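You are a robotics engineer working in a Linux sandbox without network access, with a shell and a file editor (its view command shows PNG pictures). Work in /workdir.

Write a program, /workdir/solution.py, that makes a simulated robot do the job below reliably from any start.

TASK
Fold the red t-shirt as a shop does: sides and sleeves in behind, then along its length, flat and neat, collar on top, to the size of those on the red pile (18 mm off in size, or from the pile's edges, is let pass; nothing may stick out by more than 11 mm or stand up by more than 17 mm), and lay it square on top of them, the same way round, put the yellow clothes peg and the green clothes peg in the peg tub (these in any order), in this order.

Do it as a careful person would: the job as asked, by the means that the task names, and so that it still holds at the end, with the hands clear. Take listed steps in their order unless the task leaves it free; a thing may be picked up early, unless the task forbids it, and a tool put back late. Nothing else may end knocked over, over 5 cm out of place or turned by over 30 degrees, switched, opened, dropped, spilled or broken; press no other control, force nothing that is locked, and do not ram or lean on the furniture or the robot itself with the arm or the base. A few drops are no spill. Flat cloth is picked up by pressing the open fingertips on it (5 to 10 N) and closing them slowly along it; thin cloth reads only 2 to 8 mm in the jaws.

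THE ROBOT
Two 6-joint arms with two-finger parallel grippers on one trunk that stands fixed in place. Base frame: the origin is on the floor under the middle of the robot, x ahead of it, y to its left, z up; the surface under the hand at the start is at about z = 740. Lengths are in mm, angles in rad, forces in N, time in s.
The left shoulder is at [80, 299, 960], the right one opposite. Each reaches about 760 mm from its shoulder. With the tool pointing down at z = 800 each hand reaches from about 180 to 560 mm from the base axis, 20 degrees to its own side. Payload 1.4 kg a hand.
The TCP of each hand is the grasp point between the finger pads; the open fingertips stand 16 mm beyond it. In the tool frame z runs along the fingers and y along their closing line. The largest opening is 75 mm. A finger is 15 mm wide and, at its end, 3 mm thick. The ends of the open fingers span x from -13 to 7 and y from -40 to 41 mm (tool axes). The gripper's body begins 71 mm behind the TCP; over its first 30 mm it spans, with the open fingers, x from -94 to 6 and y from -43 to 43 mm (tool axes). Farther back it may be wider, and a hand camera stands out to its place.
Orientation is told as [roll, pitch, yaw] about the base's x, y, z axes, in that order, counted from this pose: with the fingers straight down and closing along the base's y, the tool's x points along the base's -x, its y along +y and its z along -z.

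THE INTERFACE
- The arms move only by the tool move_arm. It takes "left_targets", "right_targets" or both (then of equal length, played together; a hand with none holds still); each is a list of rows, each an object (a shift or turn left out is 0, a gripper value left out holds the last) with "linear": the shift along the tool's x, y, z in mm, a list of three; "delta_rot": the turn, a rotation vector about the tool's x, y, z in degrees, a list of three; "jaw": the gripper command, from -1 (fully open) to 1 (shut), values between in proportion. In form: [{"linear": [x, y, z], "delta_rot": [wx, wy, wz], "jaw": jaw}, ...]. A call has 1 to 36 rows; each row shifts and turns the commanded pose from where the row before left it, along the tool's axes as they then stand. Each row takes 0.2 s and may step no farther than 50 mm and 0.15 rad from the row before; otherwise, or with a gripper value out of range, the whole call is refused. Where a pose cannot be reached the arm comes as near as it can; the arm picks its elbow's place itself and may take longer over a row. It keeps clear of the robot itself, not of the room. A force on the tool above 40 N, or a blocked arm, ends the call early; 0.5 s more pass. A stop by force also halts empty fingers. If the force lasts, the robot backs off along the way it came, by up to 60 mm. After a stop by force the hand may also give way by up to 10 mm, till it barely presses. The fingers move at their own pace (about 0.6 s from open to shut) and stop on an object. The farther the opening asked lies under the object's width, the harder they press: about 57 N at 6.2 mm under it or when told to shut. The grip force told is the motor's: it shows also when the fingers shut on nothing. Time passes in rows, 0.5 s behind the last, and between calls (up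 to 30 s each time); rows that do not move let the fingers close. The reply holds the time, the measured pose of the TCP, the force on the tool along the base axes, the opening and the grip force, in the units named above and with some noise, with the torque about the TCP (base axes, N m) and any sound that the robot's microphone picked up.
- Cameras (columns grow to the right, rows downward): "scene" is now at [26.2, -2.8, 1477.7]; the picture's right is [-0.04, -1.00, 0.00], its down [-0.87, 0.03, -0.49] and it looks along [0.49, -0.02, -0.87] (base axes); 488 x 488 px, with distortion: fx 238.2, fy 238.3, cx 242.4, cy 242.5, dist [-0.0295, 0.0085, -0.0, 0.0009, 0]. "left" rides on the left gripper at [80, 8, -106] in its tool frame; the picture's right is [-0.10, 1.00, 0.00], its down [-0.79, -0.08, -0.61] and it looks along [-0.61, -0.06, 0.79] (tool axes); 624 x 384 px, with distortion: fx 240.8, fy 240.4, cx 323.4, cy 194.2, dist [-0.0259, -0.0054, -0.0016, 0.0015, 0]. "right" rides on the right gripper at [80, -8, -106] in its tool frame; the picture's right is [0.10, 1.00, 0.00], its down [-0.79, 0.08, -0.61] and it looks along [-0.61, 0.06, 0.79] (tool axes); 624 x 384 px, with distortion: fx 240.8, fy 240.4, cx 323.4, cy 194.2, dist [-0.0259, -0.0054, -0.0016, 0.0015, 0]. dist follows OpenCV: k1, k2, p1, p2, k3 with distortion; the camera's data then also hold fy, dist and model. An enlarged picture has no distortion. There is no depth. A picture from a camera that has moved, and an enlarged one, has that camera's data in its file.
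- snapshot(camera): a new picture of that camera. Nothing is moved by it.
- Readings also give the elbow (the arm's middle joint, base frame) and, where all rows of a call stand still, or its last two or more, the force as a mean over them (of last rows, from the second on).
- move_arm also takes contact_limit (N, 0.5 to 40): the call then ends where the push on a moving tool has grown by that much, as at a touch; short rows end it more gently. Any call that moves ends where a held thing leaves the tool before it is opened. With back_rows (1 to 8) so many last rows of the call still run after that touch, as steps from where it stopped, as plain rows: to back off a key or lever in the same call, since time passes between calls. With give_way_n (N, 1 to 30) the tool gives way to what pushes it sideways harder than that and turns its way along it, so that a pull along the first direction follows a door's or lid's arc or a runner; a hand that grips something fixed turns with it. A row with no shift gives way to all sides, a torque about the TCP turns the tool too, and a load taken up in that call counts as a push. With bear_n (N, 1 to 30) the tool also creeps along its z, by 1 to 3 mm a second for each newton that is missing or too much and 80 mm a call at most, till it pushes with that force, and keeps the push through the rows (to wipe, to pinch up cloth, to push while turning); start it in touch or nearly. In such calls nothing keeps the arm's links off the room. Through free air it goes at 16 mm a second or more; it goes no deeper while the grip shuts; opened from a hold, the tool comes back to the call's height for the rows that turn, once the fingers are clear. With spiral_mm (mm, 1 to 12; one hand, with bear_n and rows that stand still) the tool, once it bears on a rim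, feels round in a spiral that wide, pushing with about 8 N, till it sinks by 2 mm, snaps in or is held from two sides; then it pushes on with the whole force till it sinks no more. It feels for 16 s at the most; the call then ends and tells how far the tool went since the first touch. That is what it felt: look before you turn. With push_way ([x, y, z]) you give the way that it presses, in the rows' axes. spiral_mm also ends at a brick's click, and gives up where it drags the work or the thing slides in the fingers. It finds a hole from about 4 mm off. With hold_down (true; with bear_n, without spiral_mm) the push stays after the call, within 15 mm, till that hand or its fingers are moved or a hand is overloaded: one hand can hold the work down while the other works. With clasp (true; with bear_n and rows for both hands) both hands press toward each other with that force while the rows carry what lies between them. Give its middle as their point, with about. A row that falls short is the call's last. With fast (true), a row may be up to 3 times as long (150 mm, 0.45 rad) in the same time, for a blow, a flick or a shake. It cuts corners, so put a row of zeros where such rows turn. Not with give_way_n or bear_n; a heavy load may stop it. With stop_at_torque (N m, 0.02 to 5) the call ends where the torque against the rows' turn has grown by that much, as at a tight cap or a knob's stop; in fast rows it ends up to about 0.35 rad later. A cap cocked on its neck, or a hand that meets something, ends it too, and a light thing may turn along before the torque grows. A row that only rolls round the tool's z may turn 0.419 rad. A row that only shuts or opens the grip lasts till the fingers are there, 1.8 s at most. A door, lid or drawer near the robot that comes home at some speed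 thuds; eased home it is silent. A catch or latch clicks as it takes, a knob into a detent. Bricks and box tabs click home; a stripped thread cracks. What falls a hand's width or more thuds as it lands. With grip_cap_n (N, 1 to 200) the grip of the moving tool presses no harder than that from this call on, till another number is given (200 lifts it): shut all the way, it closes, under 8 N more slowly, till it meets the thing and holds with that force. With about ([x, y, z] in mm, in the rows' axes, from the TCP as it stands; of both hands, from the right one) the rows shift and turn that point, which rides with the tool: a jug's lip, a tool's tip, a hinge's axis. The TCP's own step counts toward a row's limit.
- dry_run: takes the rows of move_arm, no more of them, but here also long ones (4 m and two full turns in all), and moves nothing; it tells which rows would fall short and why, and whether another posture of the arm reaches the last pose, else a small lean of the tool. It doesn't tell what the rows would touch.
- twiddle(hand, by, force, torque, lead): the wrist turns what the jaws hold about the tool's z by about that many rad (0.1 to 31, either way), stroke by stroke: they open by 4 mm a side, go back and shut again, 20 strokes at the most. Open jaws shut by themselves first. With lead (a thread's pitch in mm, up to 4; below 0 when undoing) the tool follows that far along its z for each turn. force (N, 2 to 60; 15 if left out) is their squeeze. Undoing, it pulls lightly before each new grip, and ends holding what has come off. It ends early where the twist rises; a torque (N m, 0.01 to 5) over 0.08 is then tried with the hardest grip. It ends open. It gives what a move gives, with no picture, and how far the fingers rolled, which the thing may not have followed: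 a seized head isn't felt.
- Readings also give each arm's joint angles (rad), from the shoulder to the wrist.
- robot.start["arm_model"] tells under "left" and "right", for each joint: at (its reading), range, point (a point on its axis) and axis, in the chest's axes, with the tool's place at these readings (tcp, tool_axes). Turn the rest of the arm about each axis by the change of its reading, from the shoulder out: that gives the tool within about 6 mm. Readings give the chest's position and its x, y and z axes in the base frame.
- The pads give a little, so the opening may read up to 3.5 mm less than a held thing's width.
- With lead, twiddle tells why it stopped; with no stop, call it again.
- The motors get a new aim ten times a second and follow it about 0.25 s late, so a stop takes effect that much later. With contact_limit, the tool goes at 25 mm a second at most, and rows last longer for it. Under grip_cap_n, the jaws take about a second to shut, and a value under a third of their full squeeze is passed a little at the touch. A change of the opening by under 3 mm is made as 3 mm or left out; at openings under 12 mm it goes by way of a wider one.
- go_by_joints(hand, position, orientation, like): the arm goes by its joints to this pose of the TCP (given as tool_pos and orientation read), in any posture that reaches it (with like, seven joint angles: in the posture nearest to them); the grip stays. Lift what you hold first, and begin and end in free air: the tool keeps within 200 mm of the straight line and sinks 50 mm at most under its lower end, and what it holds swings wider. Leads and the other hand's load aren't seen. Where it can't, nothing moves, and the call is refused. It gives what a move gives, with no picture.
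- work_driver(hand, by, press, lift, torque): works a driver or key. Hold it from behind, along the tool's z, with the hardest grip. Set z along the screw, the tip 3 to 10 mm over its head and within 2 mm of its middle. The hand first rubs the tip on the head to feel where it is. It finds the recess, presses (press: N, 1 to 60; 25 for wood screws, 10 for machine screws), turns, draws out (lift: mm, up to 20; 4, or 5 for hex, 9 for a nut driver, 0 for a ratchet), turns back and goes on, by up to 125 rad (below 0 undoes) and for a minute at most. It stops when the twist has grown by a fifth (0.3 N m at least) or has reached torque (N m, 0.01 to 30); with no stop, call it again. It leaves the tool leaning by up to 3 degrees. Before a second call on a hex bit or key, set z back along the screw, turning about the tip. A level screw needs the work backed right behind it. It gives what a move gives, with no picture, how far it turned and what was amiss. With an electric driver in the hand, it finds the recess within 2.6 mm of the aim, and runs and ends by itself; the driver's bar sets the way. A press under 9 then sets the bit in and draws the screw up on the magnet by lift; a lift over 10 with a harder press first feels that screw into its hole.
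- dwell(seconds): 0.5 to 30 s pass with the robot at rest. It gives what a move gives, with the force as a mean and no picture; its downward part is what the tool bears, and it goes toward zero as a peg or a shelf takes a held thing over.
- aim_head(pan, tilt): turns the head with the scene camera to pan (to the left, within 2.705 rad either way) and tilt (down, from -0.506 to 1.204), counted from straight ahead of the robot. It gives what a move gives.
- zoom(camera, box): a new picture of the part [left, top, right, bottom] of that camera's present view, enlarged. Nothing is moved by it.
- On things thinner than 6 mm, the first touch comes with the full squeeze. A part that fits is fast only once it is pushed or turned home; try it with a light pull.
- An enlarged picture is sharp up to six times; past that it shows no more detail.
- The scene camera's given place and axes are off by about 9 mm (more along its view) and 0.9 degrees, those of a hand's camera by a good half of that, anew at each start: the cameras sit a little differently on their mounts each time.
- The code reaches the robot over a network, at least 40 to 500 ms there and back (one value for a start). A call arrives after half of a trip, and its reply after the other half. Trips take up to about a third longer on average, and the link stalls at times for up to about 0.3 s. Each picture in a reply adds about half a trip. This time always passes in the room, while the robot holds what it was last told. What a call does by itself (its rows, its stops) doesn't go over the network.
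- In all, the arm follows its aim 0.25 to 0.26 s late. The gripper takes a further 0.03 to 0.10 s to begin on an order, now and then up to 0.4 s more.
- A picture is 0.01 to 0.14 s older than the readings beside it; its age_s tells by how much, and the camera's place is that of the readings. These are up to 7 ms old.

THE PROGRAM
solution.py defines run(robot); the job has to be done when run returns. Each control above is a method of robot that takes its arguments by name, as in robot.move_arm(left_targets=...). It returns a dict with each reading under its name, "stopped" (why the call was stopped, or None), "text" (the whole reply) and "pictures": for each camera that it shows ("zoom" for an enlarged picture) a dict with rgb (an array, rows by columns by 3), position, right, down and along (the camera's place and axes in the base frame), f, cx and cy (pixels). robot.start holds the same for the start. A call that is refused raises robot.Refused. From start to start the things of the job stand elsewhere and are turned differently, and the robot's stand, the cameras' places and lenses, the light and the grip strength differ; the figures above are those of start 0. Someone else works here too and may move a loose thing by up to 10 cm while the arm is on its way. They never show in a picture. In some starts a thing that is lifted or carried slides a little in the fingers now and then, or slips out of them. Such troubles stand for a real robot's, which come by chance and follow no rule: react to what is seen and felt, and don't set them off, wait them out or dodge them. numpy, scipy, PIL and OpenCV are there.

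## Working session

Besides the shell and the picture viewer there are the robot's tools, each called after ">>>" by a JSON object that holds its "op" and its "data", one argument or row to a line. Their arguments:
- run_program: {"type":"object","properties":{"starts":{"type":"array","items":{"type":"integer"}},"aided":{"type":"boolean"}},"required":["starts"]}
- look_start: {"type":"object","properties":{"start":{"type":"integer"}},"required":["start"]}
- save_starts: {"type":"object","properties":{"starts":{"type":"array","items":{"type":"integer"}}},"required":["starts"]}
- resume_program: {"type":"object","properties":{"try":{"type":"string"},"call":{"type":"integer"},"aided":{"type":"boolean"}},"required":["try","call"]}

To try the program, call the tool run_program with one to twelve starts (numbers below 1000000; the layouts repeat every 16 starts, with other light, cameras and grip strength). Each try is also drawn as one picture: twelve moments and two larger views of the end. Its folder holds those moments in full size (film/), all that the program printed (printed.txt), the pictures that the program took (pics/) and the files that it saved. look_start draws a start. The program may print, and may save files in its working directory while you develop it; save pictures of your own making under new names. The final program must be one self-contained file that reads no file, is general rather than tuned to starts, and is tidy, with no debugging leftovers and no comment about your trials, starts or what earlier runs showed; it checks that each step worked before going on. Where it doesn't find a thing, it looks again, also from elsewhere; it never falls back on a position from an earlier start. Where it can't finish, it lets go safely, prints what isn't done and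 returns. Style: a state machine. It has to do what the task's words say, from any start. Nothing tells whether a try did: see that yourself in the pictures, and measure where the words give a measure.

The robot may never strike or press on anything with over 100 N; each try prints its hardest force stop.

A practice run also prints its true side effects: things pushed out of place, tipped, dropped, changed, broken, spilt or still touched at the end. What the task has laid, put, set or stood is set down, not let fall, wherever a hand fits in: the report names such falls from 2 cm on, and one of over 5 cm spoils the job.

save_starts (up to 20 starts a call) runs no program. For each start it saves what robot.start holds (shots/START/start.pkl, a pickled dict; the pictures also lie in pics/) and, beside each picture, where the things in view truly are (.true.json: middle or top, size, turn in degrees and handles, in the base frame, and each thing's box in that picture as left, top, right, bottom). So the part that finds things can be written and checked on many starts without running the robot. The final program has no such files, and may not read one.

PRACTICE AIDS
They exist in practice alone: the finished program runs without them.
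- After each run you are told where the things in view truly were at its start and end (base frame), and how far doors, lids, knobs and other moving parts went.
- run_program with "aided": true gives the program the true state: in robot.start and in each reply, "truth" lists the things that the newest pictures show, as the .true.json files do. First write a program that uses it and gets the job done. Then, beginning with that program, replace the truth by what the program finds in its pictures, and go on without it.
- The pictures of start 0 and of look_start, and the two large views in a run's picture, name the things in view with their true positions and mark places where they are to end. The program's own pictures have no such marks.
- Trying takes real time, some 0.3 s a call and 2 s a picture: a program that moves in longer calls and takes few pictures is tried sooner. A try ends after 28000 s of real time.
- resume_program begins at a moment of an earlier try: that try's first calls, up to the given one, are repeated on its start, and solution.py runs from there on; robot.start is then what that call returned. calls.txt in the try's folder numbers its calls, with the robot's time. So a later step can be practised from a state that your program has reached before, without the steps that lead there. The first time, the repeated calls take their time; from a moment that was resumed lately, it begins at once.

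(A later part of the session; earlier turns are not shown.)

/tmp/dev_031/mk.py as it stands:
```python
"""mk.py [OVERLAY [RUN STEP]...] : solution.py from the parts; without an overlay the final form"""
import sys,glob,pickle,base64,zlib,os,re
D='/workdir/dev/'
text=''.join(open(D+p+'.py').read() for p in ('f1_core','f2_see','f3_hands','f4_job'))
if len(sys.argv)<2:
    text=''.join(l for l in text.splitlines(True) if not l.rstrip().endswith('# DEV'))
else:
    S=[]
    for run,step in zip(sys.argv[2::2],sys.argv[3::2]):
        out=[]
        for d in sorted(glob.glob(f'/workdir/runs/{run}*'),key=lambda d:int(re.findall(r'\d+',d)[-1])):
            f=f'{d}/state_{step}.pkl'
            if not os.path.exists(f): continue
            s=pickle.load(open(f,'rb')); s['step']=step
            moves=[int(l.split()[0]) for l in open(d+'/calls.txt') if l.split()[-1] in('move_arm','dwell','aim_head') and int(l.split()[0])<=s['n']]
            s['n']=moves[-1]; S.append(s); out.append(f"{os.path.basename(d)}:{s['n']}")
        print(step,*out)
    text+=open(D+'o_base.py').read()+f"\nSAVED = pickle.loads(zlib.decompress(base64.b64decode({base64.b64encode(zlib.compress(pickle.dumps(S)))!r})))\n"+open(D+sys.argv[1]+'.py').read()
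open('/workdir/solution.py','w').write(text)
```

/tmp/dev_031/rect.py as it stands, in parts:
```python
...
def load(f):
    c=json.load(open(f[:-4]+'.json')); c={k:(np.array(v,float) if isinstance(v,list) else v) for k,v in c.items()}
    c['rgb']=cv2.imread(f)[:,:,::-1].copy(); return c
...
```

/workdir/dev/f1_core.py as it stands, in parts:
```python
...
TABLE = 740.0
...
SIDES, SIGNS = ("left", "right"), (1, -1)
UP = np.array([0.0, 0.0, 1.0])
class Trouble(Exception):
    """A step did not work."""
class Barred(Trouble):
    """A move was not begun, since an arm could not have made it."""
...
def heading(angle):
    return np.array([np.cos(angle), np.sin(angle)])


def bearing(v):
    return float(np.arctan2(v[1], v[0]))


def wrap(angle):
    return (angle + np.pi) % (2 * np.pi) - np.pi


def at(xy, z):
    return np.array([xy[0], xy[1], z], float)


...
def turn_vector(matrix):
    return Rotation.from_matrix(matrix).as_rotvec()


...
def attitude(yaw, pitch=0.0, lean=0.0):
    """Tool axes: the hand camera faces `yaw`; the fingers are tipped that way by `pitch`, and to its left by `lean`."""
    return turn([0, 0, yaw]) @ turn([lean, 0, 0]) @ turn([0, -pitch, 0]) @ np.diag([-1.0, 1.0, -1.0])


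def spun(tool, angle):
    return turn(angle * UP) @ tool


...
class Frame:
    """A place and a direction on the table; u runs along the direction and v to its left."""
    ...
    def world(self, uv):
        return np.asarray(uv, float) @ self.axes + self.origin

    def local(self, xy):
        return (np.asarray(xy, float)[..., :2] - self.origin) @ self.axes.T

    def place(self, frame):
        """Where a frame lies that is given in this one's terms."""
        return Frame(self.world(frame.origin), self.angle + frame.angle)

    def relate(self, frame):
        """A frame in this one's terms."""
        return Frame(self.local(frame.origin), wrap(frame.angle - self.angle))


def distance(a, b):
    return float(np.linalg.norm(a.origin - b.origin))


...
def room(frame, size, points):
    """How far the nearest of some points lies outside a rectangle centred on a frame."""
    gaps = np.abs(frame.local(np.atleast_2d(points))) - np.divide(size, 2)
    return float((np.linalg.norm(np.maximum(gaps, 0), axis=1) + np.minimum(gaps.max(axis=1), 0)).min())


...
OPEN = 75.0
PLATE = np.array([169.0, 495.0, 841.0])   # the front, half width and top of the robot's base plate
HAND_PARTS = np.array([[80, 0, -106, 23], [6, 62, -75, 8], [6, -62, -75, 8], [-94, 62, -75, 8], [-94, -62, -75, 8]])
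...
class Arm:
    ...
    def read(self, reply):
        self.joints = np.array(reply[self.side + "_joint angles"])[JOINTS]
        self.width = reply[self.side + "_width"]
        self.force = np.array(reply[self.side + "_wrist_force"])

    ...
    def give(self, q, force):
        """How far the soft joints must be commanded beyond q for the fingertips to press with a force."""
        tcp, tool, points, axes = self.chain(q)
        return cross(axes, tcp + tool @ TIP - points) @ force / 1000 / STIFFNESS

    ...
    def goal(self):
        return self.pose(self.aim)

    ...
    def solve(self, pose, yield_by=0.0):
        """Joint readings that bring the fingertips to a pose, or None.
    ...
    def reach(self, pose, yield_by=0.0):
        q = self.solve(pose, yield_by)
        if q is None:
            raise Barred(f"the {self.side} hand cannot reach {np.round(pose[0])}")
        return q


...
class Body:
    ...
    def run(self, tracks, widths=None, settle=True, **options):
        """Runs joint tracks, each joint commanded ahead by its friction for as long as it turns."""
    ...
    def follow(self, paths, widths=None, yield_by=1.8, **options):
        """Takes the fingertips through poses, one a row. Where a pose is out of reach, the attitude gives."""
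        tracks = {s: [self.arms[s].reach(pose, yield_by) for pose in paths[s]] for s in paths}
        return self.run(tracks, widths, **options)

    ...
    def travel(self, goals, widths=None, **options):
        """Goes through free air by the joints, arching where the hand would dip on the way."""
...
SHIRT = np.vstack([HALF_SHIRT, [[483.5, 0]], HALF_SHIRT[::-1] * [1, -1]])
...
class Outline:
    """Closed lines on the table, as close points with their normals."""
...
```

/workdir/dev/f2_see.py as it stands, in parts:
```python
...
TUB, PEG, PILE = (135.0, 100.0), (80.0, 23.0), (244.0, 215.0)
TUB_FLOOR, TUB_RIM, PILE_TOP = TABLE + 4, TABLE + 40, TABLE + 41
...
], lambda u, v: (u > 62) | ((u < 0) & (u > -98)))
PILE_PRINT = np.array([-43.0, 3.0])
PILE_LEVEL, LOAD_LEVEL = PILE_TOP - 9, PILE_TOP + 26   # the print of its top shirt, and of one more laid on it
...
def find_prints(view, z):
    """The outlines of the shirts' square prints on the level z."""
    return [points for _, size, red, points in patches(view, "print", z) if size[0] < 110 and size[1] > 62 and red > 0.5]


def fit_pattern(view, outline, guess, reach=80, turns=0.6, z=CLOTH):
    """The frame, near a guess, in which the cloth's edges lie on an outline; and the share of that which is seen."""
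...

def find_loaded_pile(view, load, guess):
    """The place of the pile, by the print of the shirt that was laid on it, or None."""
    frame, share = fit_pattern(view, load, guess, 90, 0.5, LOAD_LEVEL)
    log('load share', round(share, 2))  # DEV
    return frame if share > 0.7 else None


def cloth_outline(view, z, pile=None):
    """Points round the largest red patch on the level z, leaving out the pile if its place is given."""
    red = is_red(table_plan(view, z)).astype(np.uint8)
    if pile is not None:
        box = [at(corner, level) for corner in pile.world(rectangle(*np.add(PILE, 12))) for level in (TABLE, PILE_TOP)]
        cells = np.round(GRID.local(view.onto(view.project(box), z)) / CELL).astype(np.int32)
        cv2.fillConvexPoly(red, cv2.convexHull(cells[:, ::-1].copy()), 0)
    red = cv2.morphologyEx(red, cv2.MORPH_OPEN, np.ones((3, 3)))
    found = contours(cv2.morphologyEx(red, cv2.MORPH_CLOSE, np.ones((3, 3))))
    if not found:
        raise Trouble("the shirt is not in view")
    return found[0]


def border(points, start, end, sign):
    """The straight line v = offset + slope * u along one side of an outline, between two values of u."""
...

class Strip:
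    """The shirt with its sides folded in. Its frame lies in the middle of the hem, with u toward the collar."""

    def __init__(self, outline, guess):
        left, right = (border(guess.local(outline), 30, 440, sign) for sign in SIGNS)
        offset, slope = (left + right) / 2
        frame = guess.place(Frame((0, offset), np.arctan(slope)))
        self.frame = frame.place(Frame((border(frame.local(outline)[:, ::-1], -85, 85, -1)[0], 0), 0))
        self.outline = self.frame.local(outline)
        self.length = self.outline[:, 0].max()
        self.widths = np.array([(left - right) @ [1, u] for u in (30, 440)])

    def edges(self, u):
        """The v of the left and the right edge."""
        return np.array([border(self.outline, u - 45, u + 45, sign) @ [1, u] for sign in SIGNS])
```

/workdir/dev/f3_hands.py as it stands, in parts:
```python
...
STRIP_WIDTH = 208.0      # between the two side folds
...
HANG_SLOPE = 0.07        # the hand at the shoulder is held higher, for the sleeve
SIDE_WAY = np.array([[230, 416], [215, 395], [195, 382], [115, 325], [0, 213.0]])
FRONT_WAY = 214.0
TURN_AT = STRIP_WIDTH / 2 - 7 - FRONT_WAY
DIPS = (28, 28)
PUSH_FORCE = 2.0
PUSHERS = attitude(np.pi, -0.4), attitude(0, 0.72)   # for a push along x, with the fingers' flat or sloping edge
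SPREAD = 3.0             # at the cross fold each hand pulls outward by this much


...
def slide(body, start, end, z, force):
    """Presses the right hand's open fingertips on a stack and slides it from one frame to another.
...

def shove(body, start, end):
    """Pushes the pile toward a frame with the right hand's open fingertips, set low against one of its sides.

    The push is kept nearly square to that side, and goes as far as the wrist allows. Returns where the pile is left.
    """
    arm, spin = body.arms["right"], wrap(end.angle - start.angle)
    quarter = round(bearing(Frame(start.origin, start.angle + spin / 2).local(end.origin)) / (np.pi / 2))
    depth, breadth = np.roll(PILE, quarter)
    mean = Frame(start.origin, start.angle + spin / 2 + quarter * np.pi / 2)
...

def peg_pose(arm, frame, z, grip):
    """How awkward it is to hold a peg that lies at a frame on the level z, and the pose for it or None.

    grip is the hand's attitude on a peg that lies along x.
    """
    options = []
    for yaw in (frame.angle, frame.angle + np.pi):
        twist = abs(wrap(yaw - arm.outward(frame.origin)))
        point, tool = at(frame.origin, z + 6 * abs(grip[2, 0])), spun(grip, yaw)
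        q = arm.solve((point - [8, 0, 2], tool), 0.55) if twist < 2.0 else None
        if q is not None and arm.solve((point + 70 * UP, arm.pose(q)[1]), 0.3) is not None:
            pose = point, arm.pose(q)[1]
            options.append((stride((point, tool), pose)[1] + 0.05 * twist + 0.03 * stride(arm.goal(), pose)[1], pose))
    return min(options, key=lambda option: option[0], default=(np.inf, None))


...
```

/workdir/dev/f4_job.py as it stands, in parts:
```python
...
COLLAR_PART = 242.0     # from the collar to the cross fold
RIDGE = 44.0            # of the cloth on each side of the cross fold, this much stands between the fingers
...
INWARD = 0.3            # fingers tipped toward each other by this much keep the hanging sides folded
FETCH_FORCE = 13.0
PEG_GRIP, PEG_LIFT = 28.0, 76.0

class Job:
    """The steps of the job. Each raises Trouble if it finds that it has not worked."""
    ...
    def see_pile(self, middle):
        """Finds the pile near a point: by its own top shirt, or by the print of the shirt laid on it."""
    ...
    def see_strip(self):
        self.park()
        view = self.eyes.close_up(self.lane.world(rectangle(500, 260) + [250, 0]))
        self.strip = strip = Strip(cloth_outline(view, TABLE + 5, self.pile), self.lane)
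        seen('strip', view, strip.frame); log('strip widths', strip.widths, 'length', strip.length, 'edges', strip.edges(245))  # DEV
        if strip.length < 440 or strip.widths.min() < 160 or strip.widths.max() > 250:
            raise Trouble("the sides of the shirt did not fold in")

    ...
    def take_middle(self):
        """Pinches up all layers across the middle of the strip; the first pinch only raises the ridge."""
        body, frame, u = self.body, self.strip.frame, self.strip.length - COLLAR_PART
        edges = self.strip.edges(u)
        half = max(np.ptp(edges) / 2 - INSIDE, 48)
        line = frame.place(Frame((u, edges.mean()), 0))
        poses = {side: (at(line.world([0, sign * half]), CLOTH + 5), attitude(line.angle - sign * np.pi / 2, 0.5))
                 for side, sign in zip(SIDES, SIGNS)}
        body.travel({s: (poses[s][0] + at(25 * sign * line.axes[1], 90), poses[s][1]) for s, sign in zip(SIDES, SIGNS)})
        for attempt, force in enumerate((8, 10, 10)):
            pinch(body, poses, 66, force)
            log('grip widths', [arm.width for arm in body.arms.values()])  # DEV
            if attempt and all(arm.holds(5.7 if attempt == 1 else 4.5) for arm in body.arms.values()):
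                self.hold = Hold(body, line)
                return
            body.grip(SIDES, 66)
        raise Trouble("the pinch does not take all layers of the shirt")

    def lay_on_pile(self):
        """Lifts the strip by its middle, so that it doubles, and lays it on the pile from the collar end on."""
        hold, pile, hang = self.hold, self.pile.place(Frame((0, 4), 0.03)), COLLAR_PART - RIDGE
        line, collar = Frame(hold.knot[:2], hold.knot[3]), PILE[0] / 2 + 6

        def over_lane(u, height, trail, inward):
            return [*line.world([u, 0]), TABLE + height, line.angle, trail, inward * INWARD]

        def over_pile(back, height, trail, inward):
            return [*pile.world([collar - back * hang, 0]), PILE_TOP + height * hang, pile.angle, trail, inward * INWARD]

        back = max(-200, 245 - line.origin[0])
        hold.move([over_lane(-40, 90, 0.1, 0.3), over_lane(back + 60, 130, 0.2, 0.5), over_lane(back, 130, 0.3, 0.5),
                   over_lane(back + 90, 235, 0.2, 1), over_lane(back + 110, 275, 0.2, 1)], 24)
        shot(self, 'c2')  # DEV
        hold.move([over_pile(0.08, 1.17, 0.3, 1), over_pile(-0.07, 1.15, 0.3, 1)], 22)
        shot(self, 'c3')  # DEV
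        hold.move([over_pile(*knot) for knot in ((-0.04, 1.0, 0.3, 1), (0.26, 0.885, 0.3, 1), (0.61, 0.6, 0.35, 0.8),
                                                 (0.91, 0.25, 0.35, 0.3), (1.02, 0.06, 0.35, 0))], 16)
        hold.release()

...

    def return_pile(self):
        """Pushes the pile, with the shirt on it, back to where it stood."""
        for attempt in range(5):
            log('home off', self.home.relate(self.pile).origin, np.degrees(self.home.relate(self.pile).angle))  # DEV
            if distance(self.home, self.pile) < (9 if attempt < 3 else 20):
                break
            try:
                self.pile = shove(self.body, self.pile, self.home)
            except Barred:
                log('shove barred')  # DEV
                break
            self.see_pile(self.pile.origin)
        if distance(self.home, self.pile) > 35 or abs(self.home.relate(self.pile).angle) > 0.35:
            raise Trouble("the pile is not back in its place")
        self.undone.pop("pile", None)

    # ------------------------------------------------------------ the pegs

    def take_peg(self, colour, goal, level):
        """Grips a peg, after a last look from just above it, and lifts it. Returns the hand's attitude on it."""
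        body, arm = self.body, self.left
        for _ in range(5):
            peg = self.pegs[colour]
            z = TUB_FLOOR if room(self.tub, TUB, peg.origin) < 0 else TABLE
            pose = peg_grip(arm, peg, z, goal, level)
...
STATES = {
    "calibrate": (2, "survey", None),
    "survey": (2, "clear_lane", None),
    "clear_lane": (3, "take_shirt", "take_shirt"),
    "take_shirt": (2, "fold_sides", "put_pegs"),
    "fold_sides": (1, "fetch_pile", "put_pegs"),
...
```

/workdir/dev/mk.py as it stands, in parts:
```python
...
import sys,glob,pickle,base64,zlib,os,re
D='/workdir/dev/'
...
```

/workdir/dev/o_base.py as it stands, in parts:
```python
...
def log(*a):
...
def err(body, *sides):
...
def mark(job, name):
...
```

View /tmp/a.png

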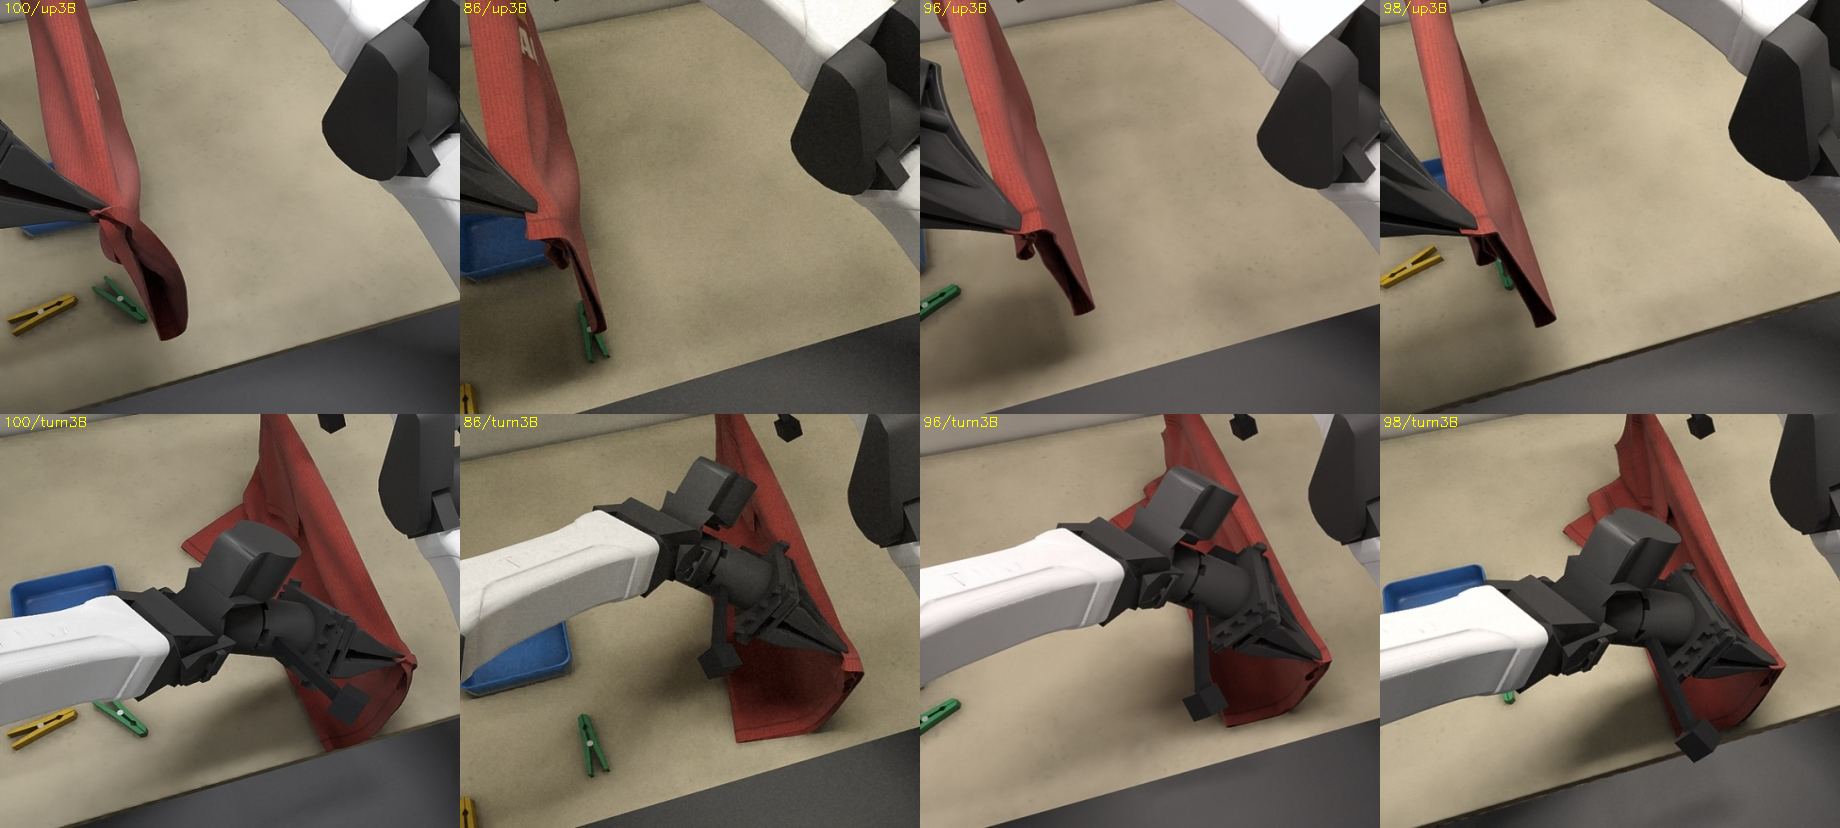

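```bash
cd /workdir; mkdir -p dev/old/v036; cp dev/f?_*.py dev/old/v036/
python3 - <<'E'
import re
p='/workdir/dev/f3_hands.py'; s=open(p).read()
a=s.index('def shove(body'); b=s.index('def peg_pose(')
new='''class Push:
    """The pile's way to a frame when one of its sides is pushed; quarter counts the push's direction from its u.

    The pile goes straight ahead of the fingers, so it is steered there in a gentle curve.
    """

    def __init__(self, start, end, quarter):
        self.turned = quarter * np.pi / 2 - PILE_TAPER * np.sin(quarter * np.pi / 2)
        self.depth, first = PILE[quarter % 2], Frame(start.origin, start.angle + self.turned)
        spin = wrap(end.angle - start.angle)
        self.length = Frame(first.origin, first.angle + spin / 2).local(end.origin)[0]
        most, t = max(self.length, 1) / TURNING_RADIUS, np.linspace(0, 1, int(max(self.length, 0) / 15) + 2)
        spin = np.clip(spin, -0.7 * most, 0.7 * most)
        swerve = np.clip((bearing(first.local(end.origin)) - spin / 2) * np.pi ** 2 / 2, abs(spin) - most, most - abs(spin))
        angles = first.angle + spin * t + swerve * np.sin(np.pi * t) / np.pi
        steps = heading((angles[1:] + angles[:-1]) / 2).T * self.length * t[1]
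        self.frames = [Frame(*place) for place in zip(np.cumsum([first.origin, *steps], axis=0), angles)]
        self.offsets = -(spin + swerve * np.cos(np.pi * t)) / max(self.length, 1) * PILE_GYRATION ** 2 * 0.5

    def pose(self, hand, index, gap=0.0, height=0.0):
        """The hand's pose at a step of the way, or one drawn back and up from that."""
        frame = self.frames[index]
        point = frame.world([-self.depth / 2 - 6 - gap, self.offsets[index]])
        return at(point, PUSH_LEVEL + height), spun(hand, frame.angle)

    def angles(self, arm, hand):
        """The arm's joint angles along the way, for as far as it can follow."""
        solved = (arm.solve(self.pose(hand, index), 0.05) for index in range(len(self.frames)))
        return list(takewhile(lambda q: q is not None, solved))

    def pile(self, index):
        return Frame(self.frames[index].origin, self.frames[index].angle - self.turned)


def shove(body, start, end):
    """Pushes the pile toward a frame with the right hand's open fingertips, set low against one of its sides.

    Returns where the pile should then be.
    """
    arm, pushes = body.arms["right"], [Push(start, end, quarter) for quarter in range(4)]
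    options = [(push, hand, push.angles(arm, hand)) for push in pushes if push.length > 15 for hand in PUSHERS]
    for push, hand, angles in sorted(options, key=lambda option: -len(option[2])):
        if len(angles) < 3:
            break
        last = len(angles) - 1
        pressed = [q + arm.give(q, at(PUSH_FORCE * frame.axes[0], 0)) for q, frame in zip(angles, push.frames)]
        try:
            body.travel({"right": push.pose(hand, 0, 24, 120)}, {"right": OPEN})
            body.follow({"right": [push.pose(hand, 0, 24, height) for height in (85, 56, 34, 18, 8, 2)]}, yield_by=0.3)
            log('shove', hand[2, 0].round(1), start.origin, 'turned', round(np.degrees(push.turned)), 'ahead', round(push.length), last, len(push.frames) - 1, 'to', push.pile(last).origin, round(np.degrees(push.pile(last).angle), 1)); err(body, "right")  # DEV
            body.run({"right": [arm.reach(push.pose(hand, 0, gap), 0.3) for gap in (16, 7)] + pressed})
        except Barred:
            log('barred')  # DEV
            body.travel({"right": (at(arm.goal()[0], PUSH_LEVEL + 120), arm.goal()[1])})
            continue
        log('shoved', arm.pose()[0] - push.pose(hand, last)[0], arm.force, np.degrees(turn_vector(arm.pose()[1] @ push.pose(hand, last)[1].T)))  # DEV
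        body.follow({"right": [push.pose(hand, last, *back) for back in ((8, 1), (20, 5), (26, 25), (26, 70), (26, 120))]})
        return push.pile(last)
    raise Barred("the hand cannot get at the pile's side")


'''
s=s[:a]+new+s[b:]
s=s.replace('''SIDE_WAY = np.array([[230, 416], [215, 395], [195, 382], [115, 325], [0, 213.0]])
FRONT_WAY = 214.0
TURN_AT = STRIP_WIDTH / 2 - 7 - FRONT_WAY
DIPS = (28, 28)
PUSH_FORCE = 2.0
PUSHERS = attitude(np.pi, -0.4), attitude(0, 0.72)   # for a push along x, with the fingers' flat or sloping edge
SPREAD = 3.0             # at the cross fold each hand pulls outward by this much
''','''SIDE_WAY = np.array([[240, 416], [236, 392], [130, 345], [0, 213.0]])
FRONT_WAY = 214.0
TURN_AT = STRIP_WIDTH / 2 - 7 - FRONT_WAY
DIPS = (28, 14)
SPREAD = 3.0             # at the cross fold each hand pulls outward by this much

PUSH_FORCE, PUSH_LEVEL = 2.0, TABLE + 14
PUSHERS = attitude(np.pi, -0.4), attitude(0, 0.68)   # for a push along x, with the fingers' flat or sloping edge
PILE_TAPER = 0.075       # the pile's sides draw together toward its fold by this angle
PILE_GYRATION, TURNING_RADIUS = 90.0, 360.0
''')
open(p,'w').write(s)

p='/workdir/dev/f1_core.py'; s=open(p).read()
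s=s.replace('PLATE = np.array([169.0, 495.0, 841.0])','PLATE = np.array([169.0, 512.0, 841.0])')
open(p,'w').write(s)

p='/workdir/dev/f2_see.py'; s=open(p).read()
old=s[s.index('def find_loaded_pile'):s.index('def cloth_outline')]
s=s.replace(old,'''def find_loaded_pile(view, load, guess):
    """The place of the pile, by the print of the shirt that was laid on it, or None."""
    shift = Frame((0, 0), guess.angle).world(load.points.mean(axis=0))
    for middle in [mark.mean(axis=0) - shift for mark in find_prints(view, LOAD_LEVEL)] + [guess.origin]:
        frame, share = fit_pattern(view, load, Frame(middle, guess.angle), 60, 0.6, LOAD_LEVEL)
        log('load share', round(share, 2))  # DEV
        if share > 0.7:
            return frame
    return None


''')
open(p,'w').write(s)
E
cat dev/t_fake.py | head -150
```

```text
import sys; sys.path.insert(0,'/workdir/dev')
from fake import *
from layouts import PILE
import clear, clear2
PILE.update({3:(403,-647,1),10:(340,-651,16)})
RAD=np.array([45,45,47,43,22,14,13,15.]); BP=np.array([55.6,17,17,1,1,13.6,184,876,70,62,0,470])
os.makedirs('/tmp/f',exist_ok=True); os.chdir('/tmp/f'); open('log.txt','w')
m=load(); del sys.modules['sol']
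class F(Fake):
    def move_arm(s,**k):
        n=max(len(k.get(h+'_targets',[])) for h in s.A); G=[]
        for i in range(n):
            r=Fake.move_arm(s,**{a:v[i:i+1] for a,v in k.items() if a.endswith('targets')}); s.r['time_s']-=0.5
            q={h:np.array(r[h+'_joint angles'])[m.JOINTS] for h in s.A}
            G.append(min([clear.gap(s.A,q['left'],q['right'],RAD,True)]+[(lambda g:(g[0]+8,h+' '+g[1],g[2]))(clear2.bodygap(s.A[h],q[h],BP,True)) for h in s.A])+(i,))
            B=s.A['left'].bulk(q['left']); fr=(B[:,1]+B[:,3]-W['fridge'])[B[:,0]+B[:,3]>270].max(initial=-99)
            if fr>-20: G.append((-fr,'fridge','',i))
        s.r['time_s']+=0.5
        for h in s.A:
            if s.r[h+'_width']<=3: s.r[h+'_width']=18 if W.get('peg') else 6.5
        g=min(G); fr=sys._getframe(1); names=[]
        while fr:
            if fr.f_code.co_filename.endswith('solution.py') and fr.f_code.co_name not in ('g','send','run','follow'): names.append(f'{fr.f_code.co_name}:{fr.f_lineno}')
            fr=fr.f_back
        if g[0]<LIM: print('   gap',round(g[0]),*g[1:],n,*names)
        return dict(s.r)
LIM=float(os.environ.get('LIM',9)); W={}
fr=lambda t:m.Frame(t['centre'],np.radians(t['yaw']))
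slide0,grip0=m.slide,m.Body.grip
def slide(body,a,b,*k): slide0(body,a,b,*k); W['pile']=b
def grip(body,sides,opening,**k):
    if k.get('grip_cap_n')==m.PEG_GRIP:
        p=body.arms['left'].goal()[0]; W['peg']=min(m.PEGS,key=lambda c:np.linalg.norm(W[c].origin-p[:2]))
    elif W.get('peg'):
        p,R=body.arms['left'].goal(); W[W.pop('peg')]=m.Frame(p,m.facing(R)[0])
    return grip0(body,sides,opening,**k)
shove0=m.shove
def shove(body,a,b):
    W['pile']=shove0(body,a,b); return W['pile']
m.shove=shove
m.slide,m.Body.grip=slide,grip; m.save_view=lambda *a:0
for s in map(int,sys.argv[1:]):
    st=pickle.load(open(f'/workdir/shots/{s}/start.pkl','rb'))
    T={}
    for f in glob.glob(f'/workdir/shots/{s}/pics/*.true.json'):
        for t in json.load(open(f))['things']: T[t['name']]=t
    p=PILE.get(s%16,(420,-660,0)); T['red t-shirt'].setdefault('top_z',0); T['folded red t-shirt']=dict(name='folded red t-shirt',centre=[p[0],p[1],771],yaw=p[2]-90)
    st['truth']=list(T.values())+[dict(name='folded red t-shirt',centre=[p[0],p[1],750],yaw=p[2]-90)]; t=T['red t-shirt']; hem=np.array(t['own_corners'])[:2,:2].mean(0)
    W.clear(); W.update(pile=m.Frame(p,np.radians(p[2])),fridge=T['peg tub']['centre'][1]+260,**{c:fr(T[c+' clothes peg']) for c in m.PEGS})
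    m.find_flat_shirt=lambda v: m.Frame(hem,m.bearing(np.array(t['neck'][:2])-hem))
    m.Eyes.fit_arms=lambda self,shots,shirt:(shirt,0); m.Eyes.fit_scene=lambda *a:0; m.Eyes.fit_mount=lambda *a:0
    m.survey_poses=lambda *a:[]
    m.fit_pattern=lambda v,o,g,*a:(g,1)
    m.find_pile=lambda *a:W['pile']; m.find_tub=lambda v:fr(T['peg tub']); m.find_peg=lambda v,c:W[c]
    m.find_load=lambda *a:m.Outline([m.rectangle(85,85)+[-35,0]]); m.find_loaded_pile=lambda *a:W["pile"]
    def outline(view,z,pile=None):
        job=m.JOB[0]
        if z>760: return m.rim(W['pile'],m.PILE)
        P=m.Outline([m.SHIRT]).points; P[:,1]=np.clip(P[:,1],-105,105)
        return job.lane.world(P+[0,3])
    m.cloth_outline=outline
    try: print(s); m.run(F(m,st))
    except Exception as e:
        import traceback; print(s,traceback.format_exc()[-500:])
```

```bash
cd /workdir; python3 - <<'E'
p='/workdir/dev/f3_hands.py'; s=open(p).read()
s=s.replace("PILE_GYRATION, TURNING_RADIUS = 90.0, 360.0","PILE_GYRATION, TURNING_RADIUS = 115.0, 500.0").replace("* PILE_GYRATION ** 2 * 0.5","* PILE_GYRATION ** 2")
open(p,'w').write(s)
p='/workdir/dev/f4_job.py'; s=open(p).read()
old=s[s.index('    def return_pile'):s.index('    # ------------------------------------------------------------ the pegs')]
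s=s.replace(old,'''    def return_pile(self):
        """Pushes the pile, with the shirt on it, back to where it stood."""
        self.see_pile(self.pile.origin)
        for attempt in range(5):
            log('home off', self.home.relate(self.pile).origin, np.degrees(self.home.relate(self.pile).angle))  # DEV
            if distance(self.home, self.pile) < 24:
                break
            try:
                self.pile = shove(self.body, self.pile, self.home)
            except Barred:
                log('shove barred')  # DEV
                break
            self.see_pile(self.pile.origin)
        if distance(self.home, self.pile) > 38 or abs(self.home.relate(self.pile).angle) > 0.4:
            raise Trouble("the pile is not back in its place")
        self.undone.pop("pile", None)

''')
s=s.replace('''        hold, pile, hang = self.hold, self.pile.place(Frame((0, 4), 0.03)), COLLAR_PART - RIDGE
''','''        creep = CREEP * self.pile.local(self.home.origin)
        hold, pile, hang = self.hold, self.pile.place(Frame([0, 4] - creep, 0.03)), COLLAR_PART - RIDGE
''')
s=s.replace('''FETCH_FORCE = 13.0
''','''CREEP = 0.018           # on a pile that is pushed, a shirt creeps ahead by this share of the way
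FETCH_FORCE = 13.0
''')
s=s.replace("self.strip.frame, self.strip.length - COLLAR_PART","self.strip.frame, self.strip.collar - COLLAR_PART")
s=s.replace("Strip(cloth_outline(view, TABLE + 5, self.pile), self.lane)","Strip(view, self.lane, self.pile)")
s=s.replace("'length', strip.length, 'edges'","'length', strip.length, strip.collar, 'edges'")
open(p,'w').write(s)
p='/workdir/dev/f2_see.py'; s=open(p).read()
old=s[s.index('class Strip:'):s.index('    def edges(self, u)')]
s=s.replace(old,'''class Strip:
    """The shirt with its sides folded in. Its frame lies in the middle of the hem, with u toward the collar.

    The collar's u is reckoned from the outline, from the print and from the hem; the middle value counts.
    """

    def __init__(self, view, guess, pile):
        outline = cloth_outline(view, TABLE + 5, pile)
        left, right = (border(guess.local(outline), 30, 440, sign) for sign in SIGNS)
        offset, slope = (left + right) / 2
        frame = guess.place(Frame((0, offset), np.arctan(slope)))
        self.frame = frame.place(Frame((border(frame.local(outline)[:, ::-1], -85, 85, -1)[0], 0), 0))
        self.outline = self.frame.local(outline)
        self.length = self.outline[:, 0].max()
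        self.widths = np.array([(left - right) @ [1, u] for u in (30, 440)])
        prints = [self.frame.local(mark.mean(axis=0)) for mark in find_prints(view, TABLE + 5)]
        log('prints', prints)  # DEV
        self.collar = np.median([self.length, STRIP_LENGTH] + [u + PRINT_TO_COLLAR for u, v in prints if abs(v) < 60])

''')
s=s.replace('''PILE_PRINT = np''','''STRIP_LENGTH, PRINT_TO_COLLAR = 489.0, 155.0
PILE_PRINT = np''')
open(p,'w').write(s)
E
python3 dev/mk.py o_var; cat dev/t_reg.py | head -60; cd dev; python3 t_fake.py 0 1 2 3 4 5 6 7 8 9 10 11 12 13 14 15 2>&1 | tail -60; grep -E "^home off|^shove|barred|VARIANT" /tmp/f/log.txt | grep -v shoved | cut -c1-150
```

```text
"""t_reg.py RUNGLOB: the finders on saved views against what the logs say"""
import sys; sys.path.insert(0,'/workdir/dev')
from ld import *
import glob,re
np.set_printoptions(precision=1,suppress=True)
num=r'\[\s*(\S+)\s+(\S+?)\s*\] (\S+)'
for d in sorted(glob.glob(f'/workdir/runs/{sys.argv[1]}_start*')):
    if not os.path.exists(d+'/state_end.pkl'): continue
    J=m.unpack(pickle.load(open(d+'/state_end.pkl','rb'))['job'],None); load=None; step=''
    for l in open(d+'/log.txt'):
        if l.startswith('====='): step=l.split()[1]
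        mm=re.match(r'seen (v\d+_(\w+)) (\w+) (None|'+num+r')(?: ERR '+num+')?',l)
        if not mm or mm.group(2) in('strip','spread_shirt'): continue
        v=view(f'{d}/{mm.group(1)}.pkl'); kind=mm.group(2)
        old=None if mm.group(4)=='None' else m.Frame([float(mm.group(5)),float(mm.group(6))],np.radians(float(mm.group(7))))
        if kind=='load':
            P=m.unpack(pickle.load(open(d+'/state_check_shirt.pkl','rb'))['job'],None)['pile']; load=m.find_load(v,P)
            print(d[-11:],'load',load and load.points.mean(0),load and (m.find_loaded_pile(v,load,P) or P).origin-P.origin); continue
        if kind=='pile' and step=='return_pile':
            new=m.find_loaded_pile(v,load,old) if old and load else None
            if new and mm.group(8):
                T=old.place(m.Frame([float(mm.group(8)),float(mm.group(9))],np.radians(float(mm.group(10)))).relate(m.Frame((0,0),0))); e=T.relate(new)
                print('     tracked',mm.group(3),e.origin,round(np.degrees(e.angle),1),'old',mm.group(8,9,10))
            else: print('     tracked',new)
            continue
        new=m.find_pile(v,J['shirt'] if step=='survey' else J['strip'].frame) if kind=='pile' else m.find_tub(v) if kind=='tub' else m.find_peg(v,kind.split('_')[0])
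        if (new is None)!=(old is None) or (new and m.distance(new,old)>2): print(d[-11:],mm.group(1,3),'old',old and old.origin,'new',new and new.origin)
0
t 174.79999999999905 undone []
1
t 170.79999999999927 undone []
2
t 205.0999999999976 undone []
3
t 202.29999999999777 undone []
4
t 191.4999999999983 undone []
5
t 211.49999999999727 undone []
6
   gap -3 left cam plate 5 8 take_peg:1573 move_peg:1583 put_pegs:1631
   gap 1 left cam plate 0 1 grip:424 take_peg:1574 move_peg:1583 put_pegs:1631
t 191.69999999999823 undone []
7
t 189.3999999999983 undone []
8
t 176.19999999999894 undone []
9
t 175.79999999999902 undone []
10
return_pile: the pile is not back in its place
return_pile: the pile is not back in its place
   gap 6 left cam plate 5 8 take_peg:1573 move_peg:1583 put_pegs:1631
t 196.29999999999816 undone ['pile']
11
t 204.89999999999762 undone []
12
t 211.69999999999723 undone []
13
t 203.89999999999768 undone []
14
t 175.399999999999 undone []
15
t 173.5999999999991 undone []
VARIANT 0 (28, 28) 13.0 13.0
home off [-15.5 203.4] 3.86478897565412
shove 0.4 [ 351.1 -321.3] turned 274 ahead 204 14 14 to [ 363.  -524.8] -1.0
home off [0.  0.2] 0.0
VARIANT 1 (28, 0) 13.0 13.0
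home off [ 16.1 263.3] -2.1352110243458884
shove 0.4 [ 351.1 -321.3] turned 274 ahead 262 17 18 to [ 360.8 -568.3] 3.3
home off [ 4.2 16.4] -1.6597917256782178
VARIANT 2 (28, 0) 13.0 13.0
home off [-103.9  358.7] 2.8647889756541316
shove 0.4 [ 351.1 -321.3] turned 274 ahead 367 16 25 to [ 412.2 -547.9] 12.3
home off [-42.8 132.1] 12.32733162220998
shove -0.6 [ 412.2 -547.9] turned 274 ahead 138 10 10 to [ 440.9 -682.3] 1.3
home off [-14.1  -2.3] 1.2823116312695977
VARIANT 3 (28, 28) 13.0 13.0
home off [-46.2 326.5] 1.8647889756541174
shove 0.4 [ 351.1 -321.3] turned 274 ahead 329 19 22 to [ 397.9 -601.9] 3.1
home off [-4.3 45.2] 2.099950349500088
shove -0.6 [ 397.9 -601.9] turned 274 ahead 45 4 4 to [ 403. -647.] 1.0
home off [-0.  0.] 0.0
VARIANT 4 (28, 28) 13.0 13.0
home off [-30.8 376.3] 4.864788975654134
shove 0.4 [ 352.3 -345.8] turned 274 ahead 377 20 26 to [ 367.3 -635.6] -3.0
home off [-5.7 87.3] -1.0060831367109482
shove -0.6 [ 367.3 -635.6] turned 274 ahead 87 6 6 to [ 370. -723.] -2.0
home off [0. 0.] -2.5444437451708134e-14
VARIANT 5 (28, 0) 13.0 13.0
home off [-213.3  280.2] 22.864788975654108
shove 0.4 [ 352.4 -347.8] turned 274 ahead 328 22 22 to [ 345.1 -672.9] -20.0
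home off [-109.   -27.9] -2.5444437451708134e-14
shove -0.6 [ 345.1 -672.9] turned 0 ahead 109 8 8 to [ 449.  -705.7] -20.0
home off [ -0.1 -23.1] 0.0
VARIANT 6 (28, 0) 13.0 13.0
home off [-78.9 346.1] 1.8647889756541174
shove 0.4 [ 351.1 -321.3] turned 274 ahead 352 16 24 to [ 412.1 -547.4] 12.0
home off [-21.9 119. ] 10.975359370035322
shove -0.6 [ 412.1 -547.4] turned 274 ahead 121 9 9 to [ 436.  -665.9] 2.3
home off [-0.   0.1] 1.2735147929856883
VARIANT 7 (28, 28) 13.0 13.0
home off [-51.5 261.7] 14.864788975654124
shove 0.4 [ 351.1 -321.3] turned 274 ahead 267 18 18 to [ 347.  -587.2] -12.0
home off [-0.1  0.7] -2.5444437451708134e-14
VARIANT 8 (28, 0) 13.0 13.0
home off [ -6.5 100.4] 0.8647889756541286
shove 0.4 [ 351.  -319.9] turned 274 ahead 101 7 7 to [ 361. -420.] 2.0
home off [0. 0.] -2.5444437451708134e-14
VARIANT 9 (28, 28) 13.0 13.0
home off [ 23.7 151.3] -10.135211024345875
shove 0.4 [ 351.1 -321.2] turned 274 ahead 152 11 11 to [ 379.4 -470. ] 13.0
home off [17.8  0. ] -5.088887490341627e-14
VARIANT 10 (28, 0) 13.0 13.0
home off [101.5 313.9] -13.135211024345866
shove 0.4 [ 351.1 -321.3] turned 274 ahead 318 16 22 to [ 377.6 -550.7] 6.8
home off [63.7 86. ] -9.178362376430098
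shove -0.6 [ 377.6 -550.7] turned 274 ahead 86 6 6 to [ 398.4 -634.5] 13.7
home off [60.7 -0.2] -2.250390745751936
shove barred
home off [60.7 -0.2] -2.250390745751936
shove barred
VARIANT 11 (28, 28) 13.0 13.0
home off [-68.9 338.7] 2.8647889756541316
shove 0.4 [ 351.1 -321.3] turned 274 ahead 344 19 23 to [ 412.3 -598.5] 5.2
home off [-7.7 61.5] 5.20990318970256
shove -0.6 [ 412.3 -598.5] turned 274 ahead 62 5 5 to [ 420. -660.] 0.2
home off [-0.  0.] 0.23951100795938704
VARIANT 12 (28, 28) 13.0 13.0
home off [-291.6  228.4] 14.864788975654124
shove 0.4 [ 355.3 -324.9] turned 274 ahead 283 19 19 to [ 371.4 -606.5] -12.0
home off [-217.3  -43.6] -2.5444437451708134e-14
shove -0.6 [ 371.4 -606.5] turned 0 ahead 217 15 15 to [ 586.9 -632.8] -12.0
home off [ -1.  -24.6] 0.0
shove barred
VARIANT 13 (28, 28) 13.0 13.0
home off [-68.9 338.7] 2.8647889756541316
shove 0.4 [ 351.1 -321.3] turned 274 ahead 344 19 23 to [ 412.3 -598.5] 5.2
home off [-7.7 61.5] 5.20990318970256
shove -0.6 [ 412.3 -598.5] turned 274 ahead 62 5 5 to [ 420. -660.] 0.2
home off [-0.  0.] 0.23951100795938704
VARIANT 14 (28, 0) 13.0 13.0
home off [  8.9 188.8] -3.135211024345877
shove 0.4 [ 351.1 -321.3] turned 274 ahead 188 13 13 to [ 367.5 -508.6] 6.0
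home off [5.6 0.8] -2.5444437451708134e-14
VARIANT 15 (28, 0) 13.0 13.0
home off [-20.  170.7] -1.1352110243458742
shove 0.4 [ 351.1 -322.1] turned 274 ahead 172 12 12 to [ 382.9 -490.7] 4.0
home off [-0.1  0.3] 0.0
```

```bash
cd /workdir; python3 - <<'E'
p='/workdir/dev/f3_hands.py'; s=open(p).read()
old=s[s.index("        spin = wrap(end.angle - start.angle)\n        self.length"):s.index("        angles = first.angle + spin * t")]
s=s.replace(old,'''        wanted, off = wrap(end.angle - start.angle), bearing(first.local(end.origin))
        self.length = max(Frame(first.origin, first.angle + wanted / 2).local(end.origin)[0], 1)
        most, t = self.length / TURNING_RADIUS, np.linspace(0, 1, int(self.length / 15) + 2)
        spins = np.clip(wanted + np.linspace(-0.2, 0.2, 11), -most, most)
        swerves = np.clip((off - spins / 2) * np.pi ** 2 / 2, np.abs(spins) - most, most - np.abs(spins))
        best = np.argmin(np.hypot(self.length * (off - spins / 2 - swerves * 2 / np.pi ** 2), 120 * (spins - wanted)))
        spin, swerve = spins[best], swerves[best]
''').replace("/ max(self.length, 1) * PILE_GYRATION","/ self.length * PILE_GYRATION")
open(p,'w').write(s)
E
cat > dev/o_dry2.py <<'E'

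def probe(job, name, spot, tool):
    body, arm = job.body, job.right
    low = max(7 * -tool[2, 0], 13 * tool[2, 0])
    try:
        body.travel({'right': (at(spot, TABLE + 135), tool)}, {'right': OPEN})
        body.follow({'right': [(at(spot, TABLE + h), tool) for h in (95, 65, 45, 32, 24)]}, yield_by=0.05)
        out = []
        for h, f in ((14, 0), (10, 0), (4, 2), (0, 5)):
            q = arm.reach((at(spot, TABLE + h), tool), 0.05)
            body.run({'right': [q + arm.give(q, -f * UP)] * 2}); out.append((round(arm.pose()[0][2] - TABLE, 1), arm.force[2]))
        log('PROBE', name, np.round(spot), 'nominal', round(low, 1), [tuple(map(float, o)) for o in out])
        body.follow({'right': [(at(spot, TABLE + h), tool) for h in (15, 35, 70, 135)]}, yield_by=0.3)
    except Barred as e:
        log('PROBE', name, 'barred')
        body.travel({'right': (at(arm.goal()[0], TABLE + 135), arm.goal()[1])})
def test_drags(job):
    home = job.home; edge = job.shirt.origin[0] - 5
    spot = home.world([-122 - 45, -10])
    if spot[0] > max(edge, 225):
        for name, hand in zip(('flat x', 'sloped x'), PUSHERS): probe(job, name, spot, spun(hand, home.angle))
    spot = home.world([0, 107 + 45])
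    if job.shirt.local(spot)[1] < -205:
        for name, hand in zip(('flat y', 'sloped y'), PUSHERS): probe(job, name, spot, spun(hand, home.angle - np.pi / 2))
    if home.origin[0] > 385:
        goal = Frame((350, home.origin[1]), home.angle + 0.1)
    else:
        outline = Outline([job.shirt.world(SHIRT)]).points
        d = max([d for d in range(0, 200, 5) if room(Frame(home.origin + [0, d], home.angle), PILE, outline) > 12] + [0])
        goal = Frame(home.origin + [0, d], home.angle)
    slide(job.body, job.pile, goal, PILE_TOP, 13); job.pile = goal
def survey(job):
    job.see_pile(job.shirt.world([170, -400])); job.home = job.pile; log('VARIANT', job.lay)
def setup(job):
    Job.test_drags = test_drags; Job.survey = survey
    STATES.update(survey=(2, 'test_drags', None), test_drags=(1, 'return_pile', 'return_pile'), return_pile=(2, None, None))
E
python3 dev/mk.py o_var; cd dev; python3 t_fake.py 1 2 3 4 5 6 7 9 10 12 2>&1 | tail -60; grep -E "^home off|^shove|barred|VARIANT" /tmp/f/log.txt | grep -v shoved | cut -c1-150; cd ..; python3 dev/mk.py o_dry2; cd dev; python3 t_fake.py 2 5 | tail; grep PROBE /tmp/f/log.txt
```

```text
1
t 170.9999999999993 undone []
2
t 205.0999999999976 undone []
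3
t 202.29999999999777 undone []
4
t 191.4999999999983 undone []
5
t 211.69999999999726 undone []
6
   gap -3 left cam plate 5 8 take_peg:1575 move_peg:1585 put_pegs:1633
   gap 1 left cam plate 0 1 grip:424 take_peg:1576 move_peg:1585 put_pegs:1633
t 191.69999999999823 undone []
7
t 189.3999999999983 undone []
9
t 175.59999999999903 undone []
10
   gap 6 left cam plate 5 8 take_peg:1575 move_peg:1585 put_pegs:1633
t 189.69999999999834 undone []
12
t 212.0999999999972 undone []
VARIANT 1 (28, 0) 13.0 13.0
home off [ 16.1 263.3] -2.1352110243458884
shove 0.4 [ 351.1 -321.3] turned 274 ahead 262 18 18 to [ 358.  -582.9] 2.7
home off [0.2 2.1] -2.291831180523295
VARIANT 2 (28, 0) 13.0 13.0
home off [-103.9  358.7] 2.8647889756541316
shove 0.4 [ 351.1 -321.3] turned 274 ahead 367 14 25 to [ 407.3 -518.6] 15.5
home off [-47.7 161.4] 15.52355672220979
shove -0.6 [ 407.3 -518.6] turned 274 ahead 168 12 12 to [ 449.  -680.8] 2.3
home off [-6.  -0.8] 2.291831180523295
VARIANT 3 (28, 28) 13.0 13.0
home off [-46.2 326.5] 1.8647889756541174
shove 0.4 [ 351.1 -321.3] turned 274 ahead 329 19 22 to [ 397.9 -601.9] 3.1
home off [-4.3 45.2] 2.099950349500088
shove -0.6 [ 397.9 -601.9] turned 274 ahead 45 4 4 to [ 403. -647.] 1.0
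home off [-0.  0.] 0.0
VARIANT 4 (28, 28) 13.0 13.0
home off [-30.8 376.3] 4.864788975654134
shove 0.4 [ 352.3 -345.8] turned 274 ahead 377 20 26 to [ 367.3 -635.6] -3.0
home off [-5.7 87.3] -1.0060831367109482
shove -0.6 [ 367.3 -635.6] turned 274 ahead 87 6 6 to [ 370. -723.] -2.0
home off [0. 0.] -2.5444437451708134e-14
VARIANT 5 (28, 0) 13.0 13.0
home off [-213.3  280.2] 22.864788975654108
shove 0.4 [ 352.4 -347.8] turned 274 ahead 328 22 22 to [ 390.8 -672.2] -8.5
home off [-66.3 -11.5] 11.45915590261645
shove -0.6 [ 390.8 -672.2] turned 0 ahead 67 5 5 to [ 456.3 -686.5] -16.2
home off [ 0.2 -2.6] 3.771376569267295
VARIANT 6 (28, 0) 13.0 13.0
home off [-78.9 346.1] 1.8647889756541174
shove 0.4 [ 351.1 -321.3] turned 274 ahead 352 16 24 to [ 412.1 -547.4] 12.0
home off [-21.9 119. ] 10.975359370035322
shove -0.6 [ 412.1 -547.4] turned 274 ahead 121 9 9 to [ 435.9 -665.8] 1.0
home off [-0.1  0.2] 0.0
VARIANT 7 (28, 28) 13.0 13.0
home off [-51.5 261.7] 14.864788975654124
shove 0.4 [ 351.1 -321.3] turned 274 ahead 267 18 18 to [ 347.  -587.2] -12.0
home off [-0.1  0.7] -2.5444437451708134e-14
VARIANT 9 (28, 28) 13.0 13.0
home off [ 23.7 151.3] -10.135211024345875
shove 0.4 [ 351.1 -321.2] turned 274 ahead 152 11 11 to [ 371.  -471.4] 8.4
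home off [9.3 0.5] -4.58366236104659
VARIANT 10 (28, 0) 13.0 13.0
home off [101.5 313.9] -13.135211024345866
shove 0.4 [ 351.1 -321.3] turned 274 ahead 318 19 22 to [ 351.6 -595.3] -0.3
home off [26.5 50.3] -16.278947985021617
shove -0.6 [ 351.6 -595.3] turned 274 ahead 52 4 4 to [ 358.  -646.9] 5.7
home off [18.4 -1. ] -10.321491116604083
VARIANT 12 (28, 28) 13.0 13.0
home off [-291.6  228.4] 14.864788975654124
shove 0.4 [ 355.3 -324.9] turned 274 ahead 283 19 19 to [ 410.8 -602. ] -0.5
home off [-179.7  -31. ] 11.45915590261645
shove -0.6 [ 410.8 -602. ] turned 0 ahead 182 13 13 to [ 592.2 -610.8] -9.7
home off [-0.4 -1.9] 2.291831180523295
2
t 100.60000000000069 undone ['shirt', 'green', 'yellow']
5
t 88.70000000000054 undone ['shirt', 'green', 'yellow']
PROBE flat x [ 288. -690.] nominal 5.1 [(14.0, 0.3), (10.1, 0.3), (-4.2, 0.3), (-20.0, 0.3)]
PROBE sloped x [ 288. -690.] nominal 4.4 [(14.1, 0.3), (10.1, 0.3), (-3.4, 0.3), (-18.1, 0.3)]
PROBE flat y [ 455. -528.] nominal 5.1 [(14.1, 0.3), (10.1, 0.3), (-4.3, 0.3), (-20.3, 0.3)]
PROBE sloped y [ 455. -528.] nominal 4.4 [(14.1, 0.3), (10.1, 0.3), (-3.5, 0.3), (-18.4, 0.3)]
PROBE flat x barred
PROBE sloped x [ 297. -636.] nominal 4.4 [(14.1, 0.2), (10.1, 0.2), (-3.4, 0.2), (-18.0, 0.2)]
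PROBE flat y [ 509. -541.] nominal 5.1 [(14.2, 0.2), (10.2, 0.2), (-5.3, 0.2), (-23.3, 0.2)]
PROBE sloped y [ 509. -541.] nominal 4.4 [(14.1, 0.2), (10.1, 0.2), (-4.5, 0.2), (-21.1, 0.2)]
```

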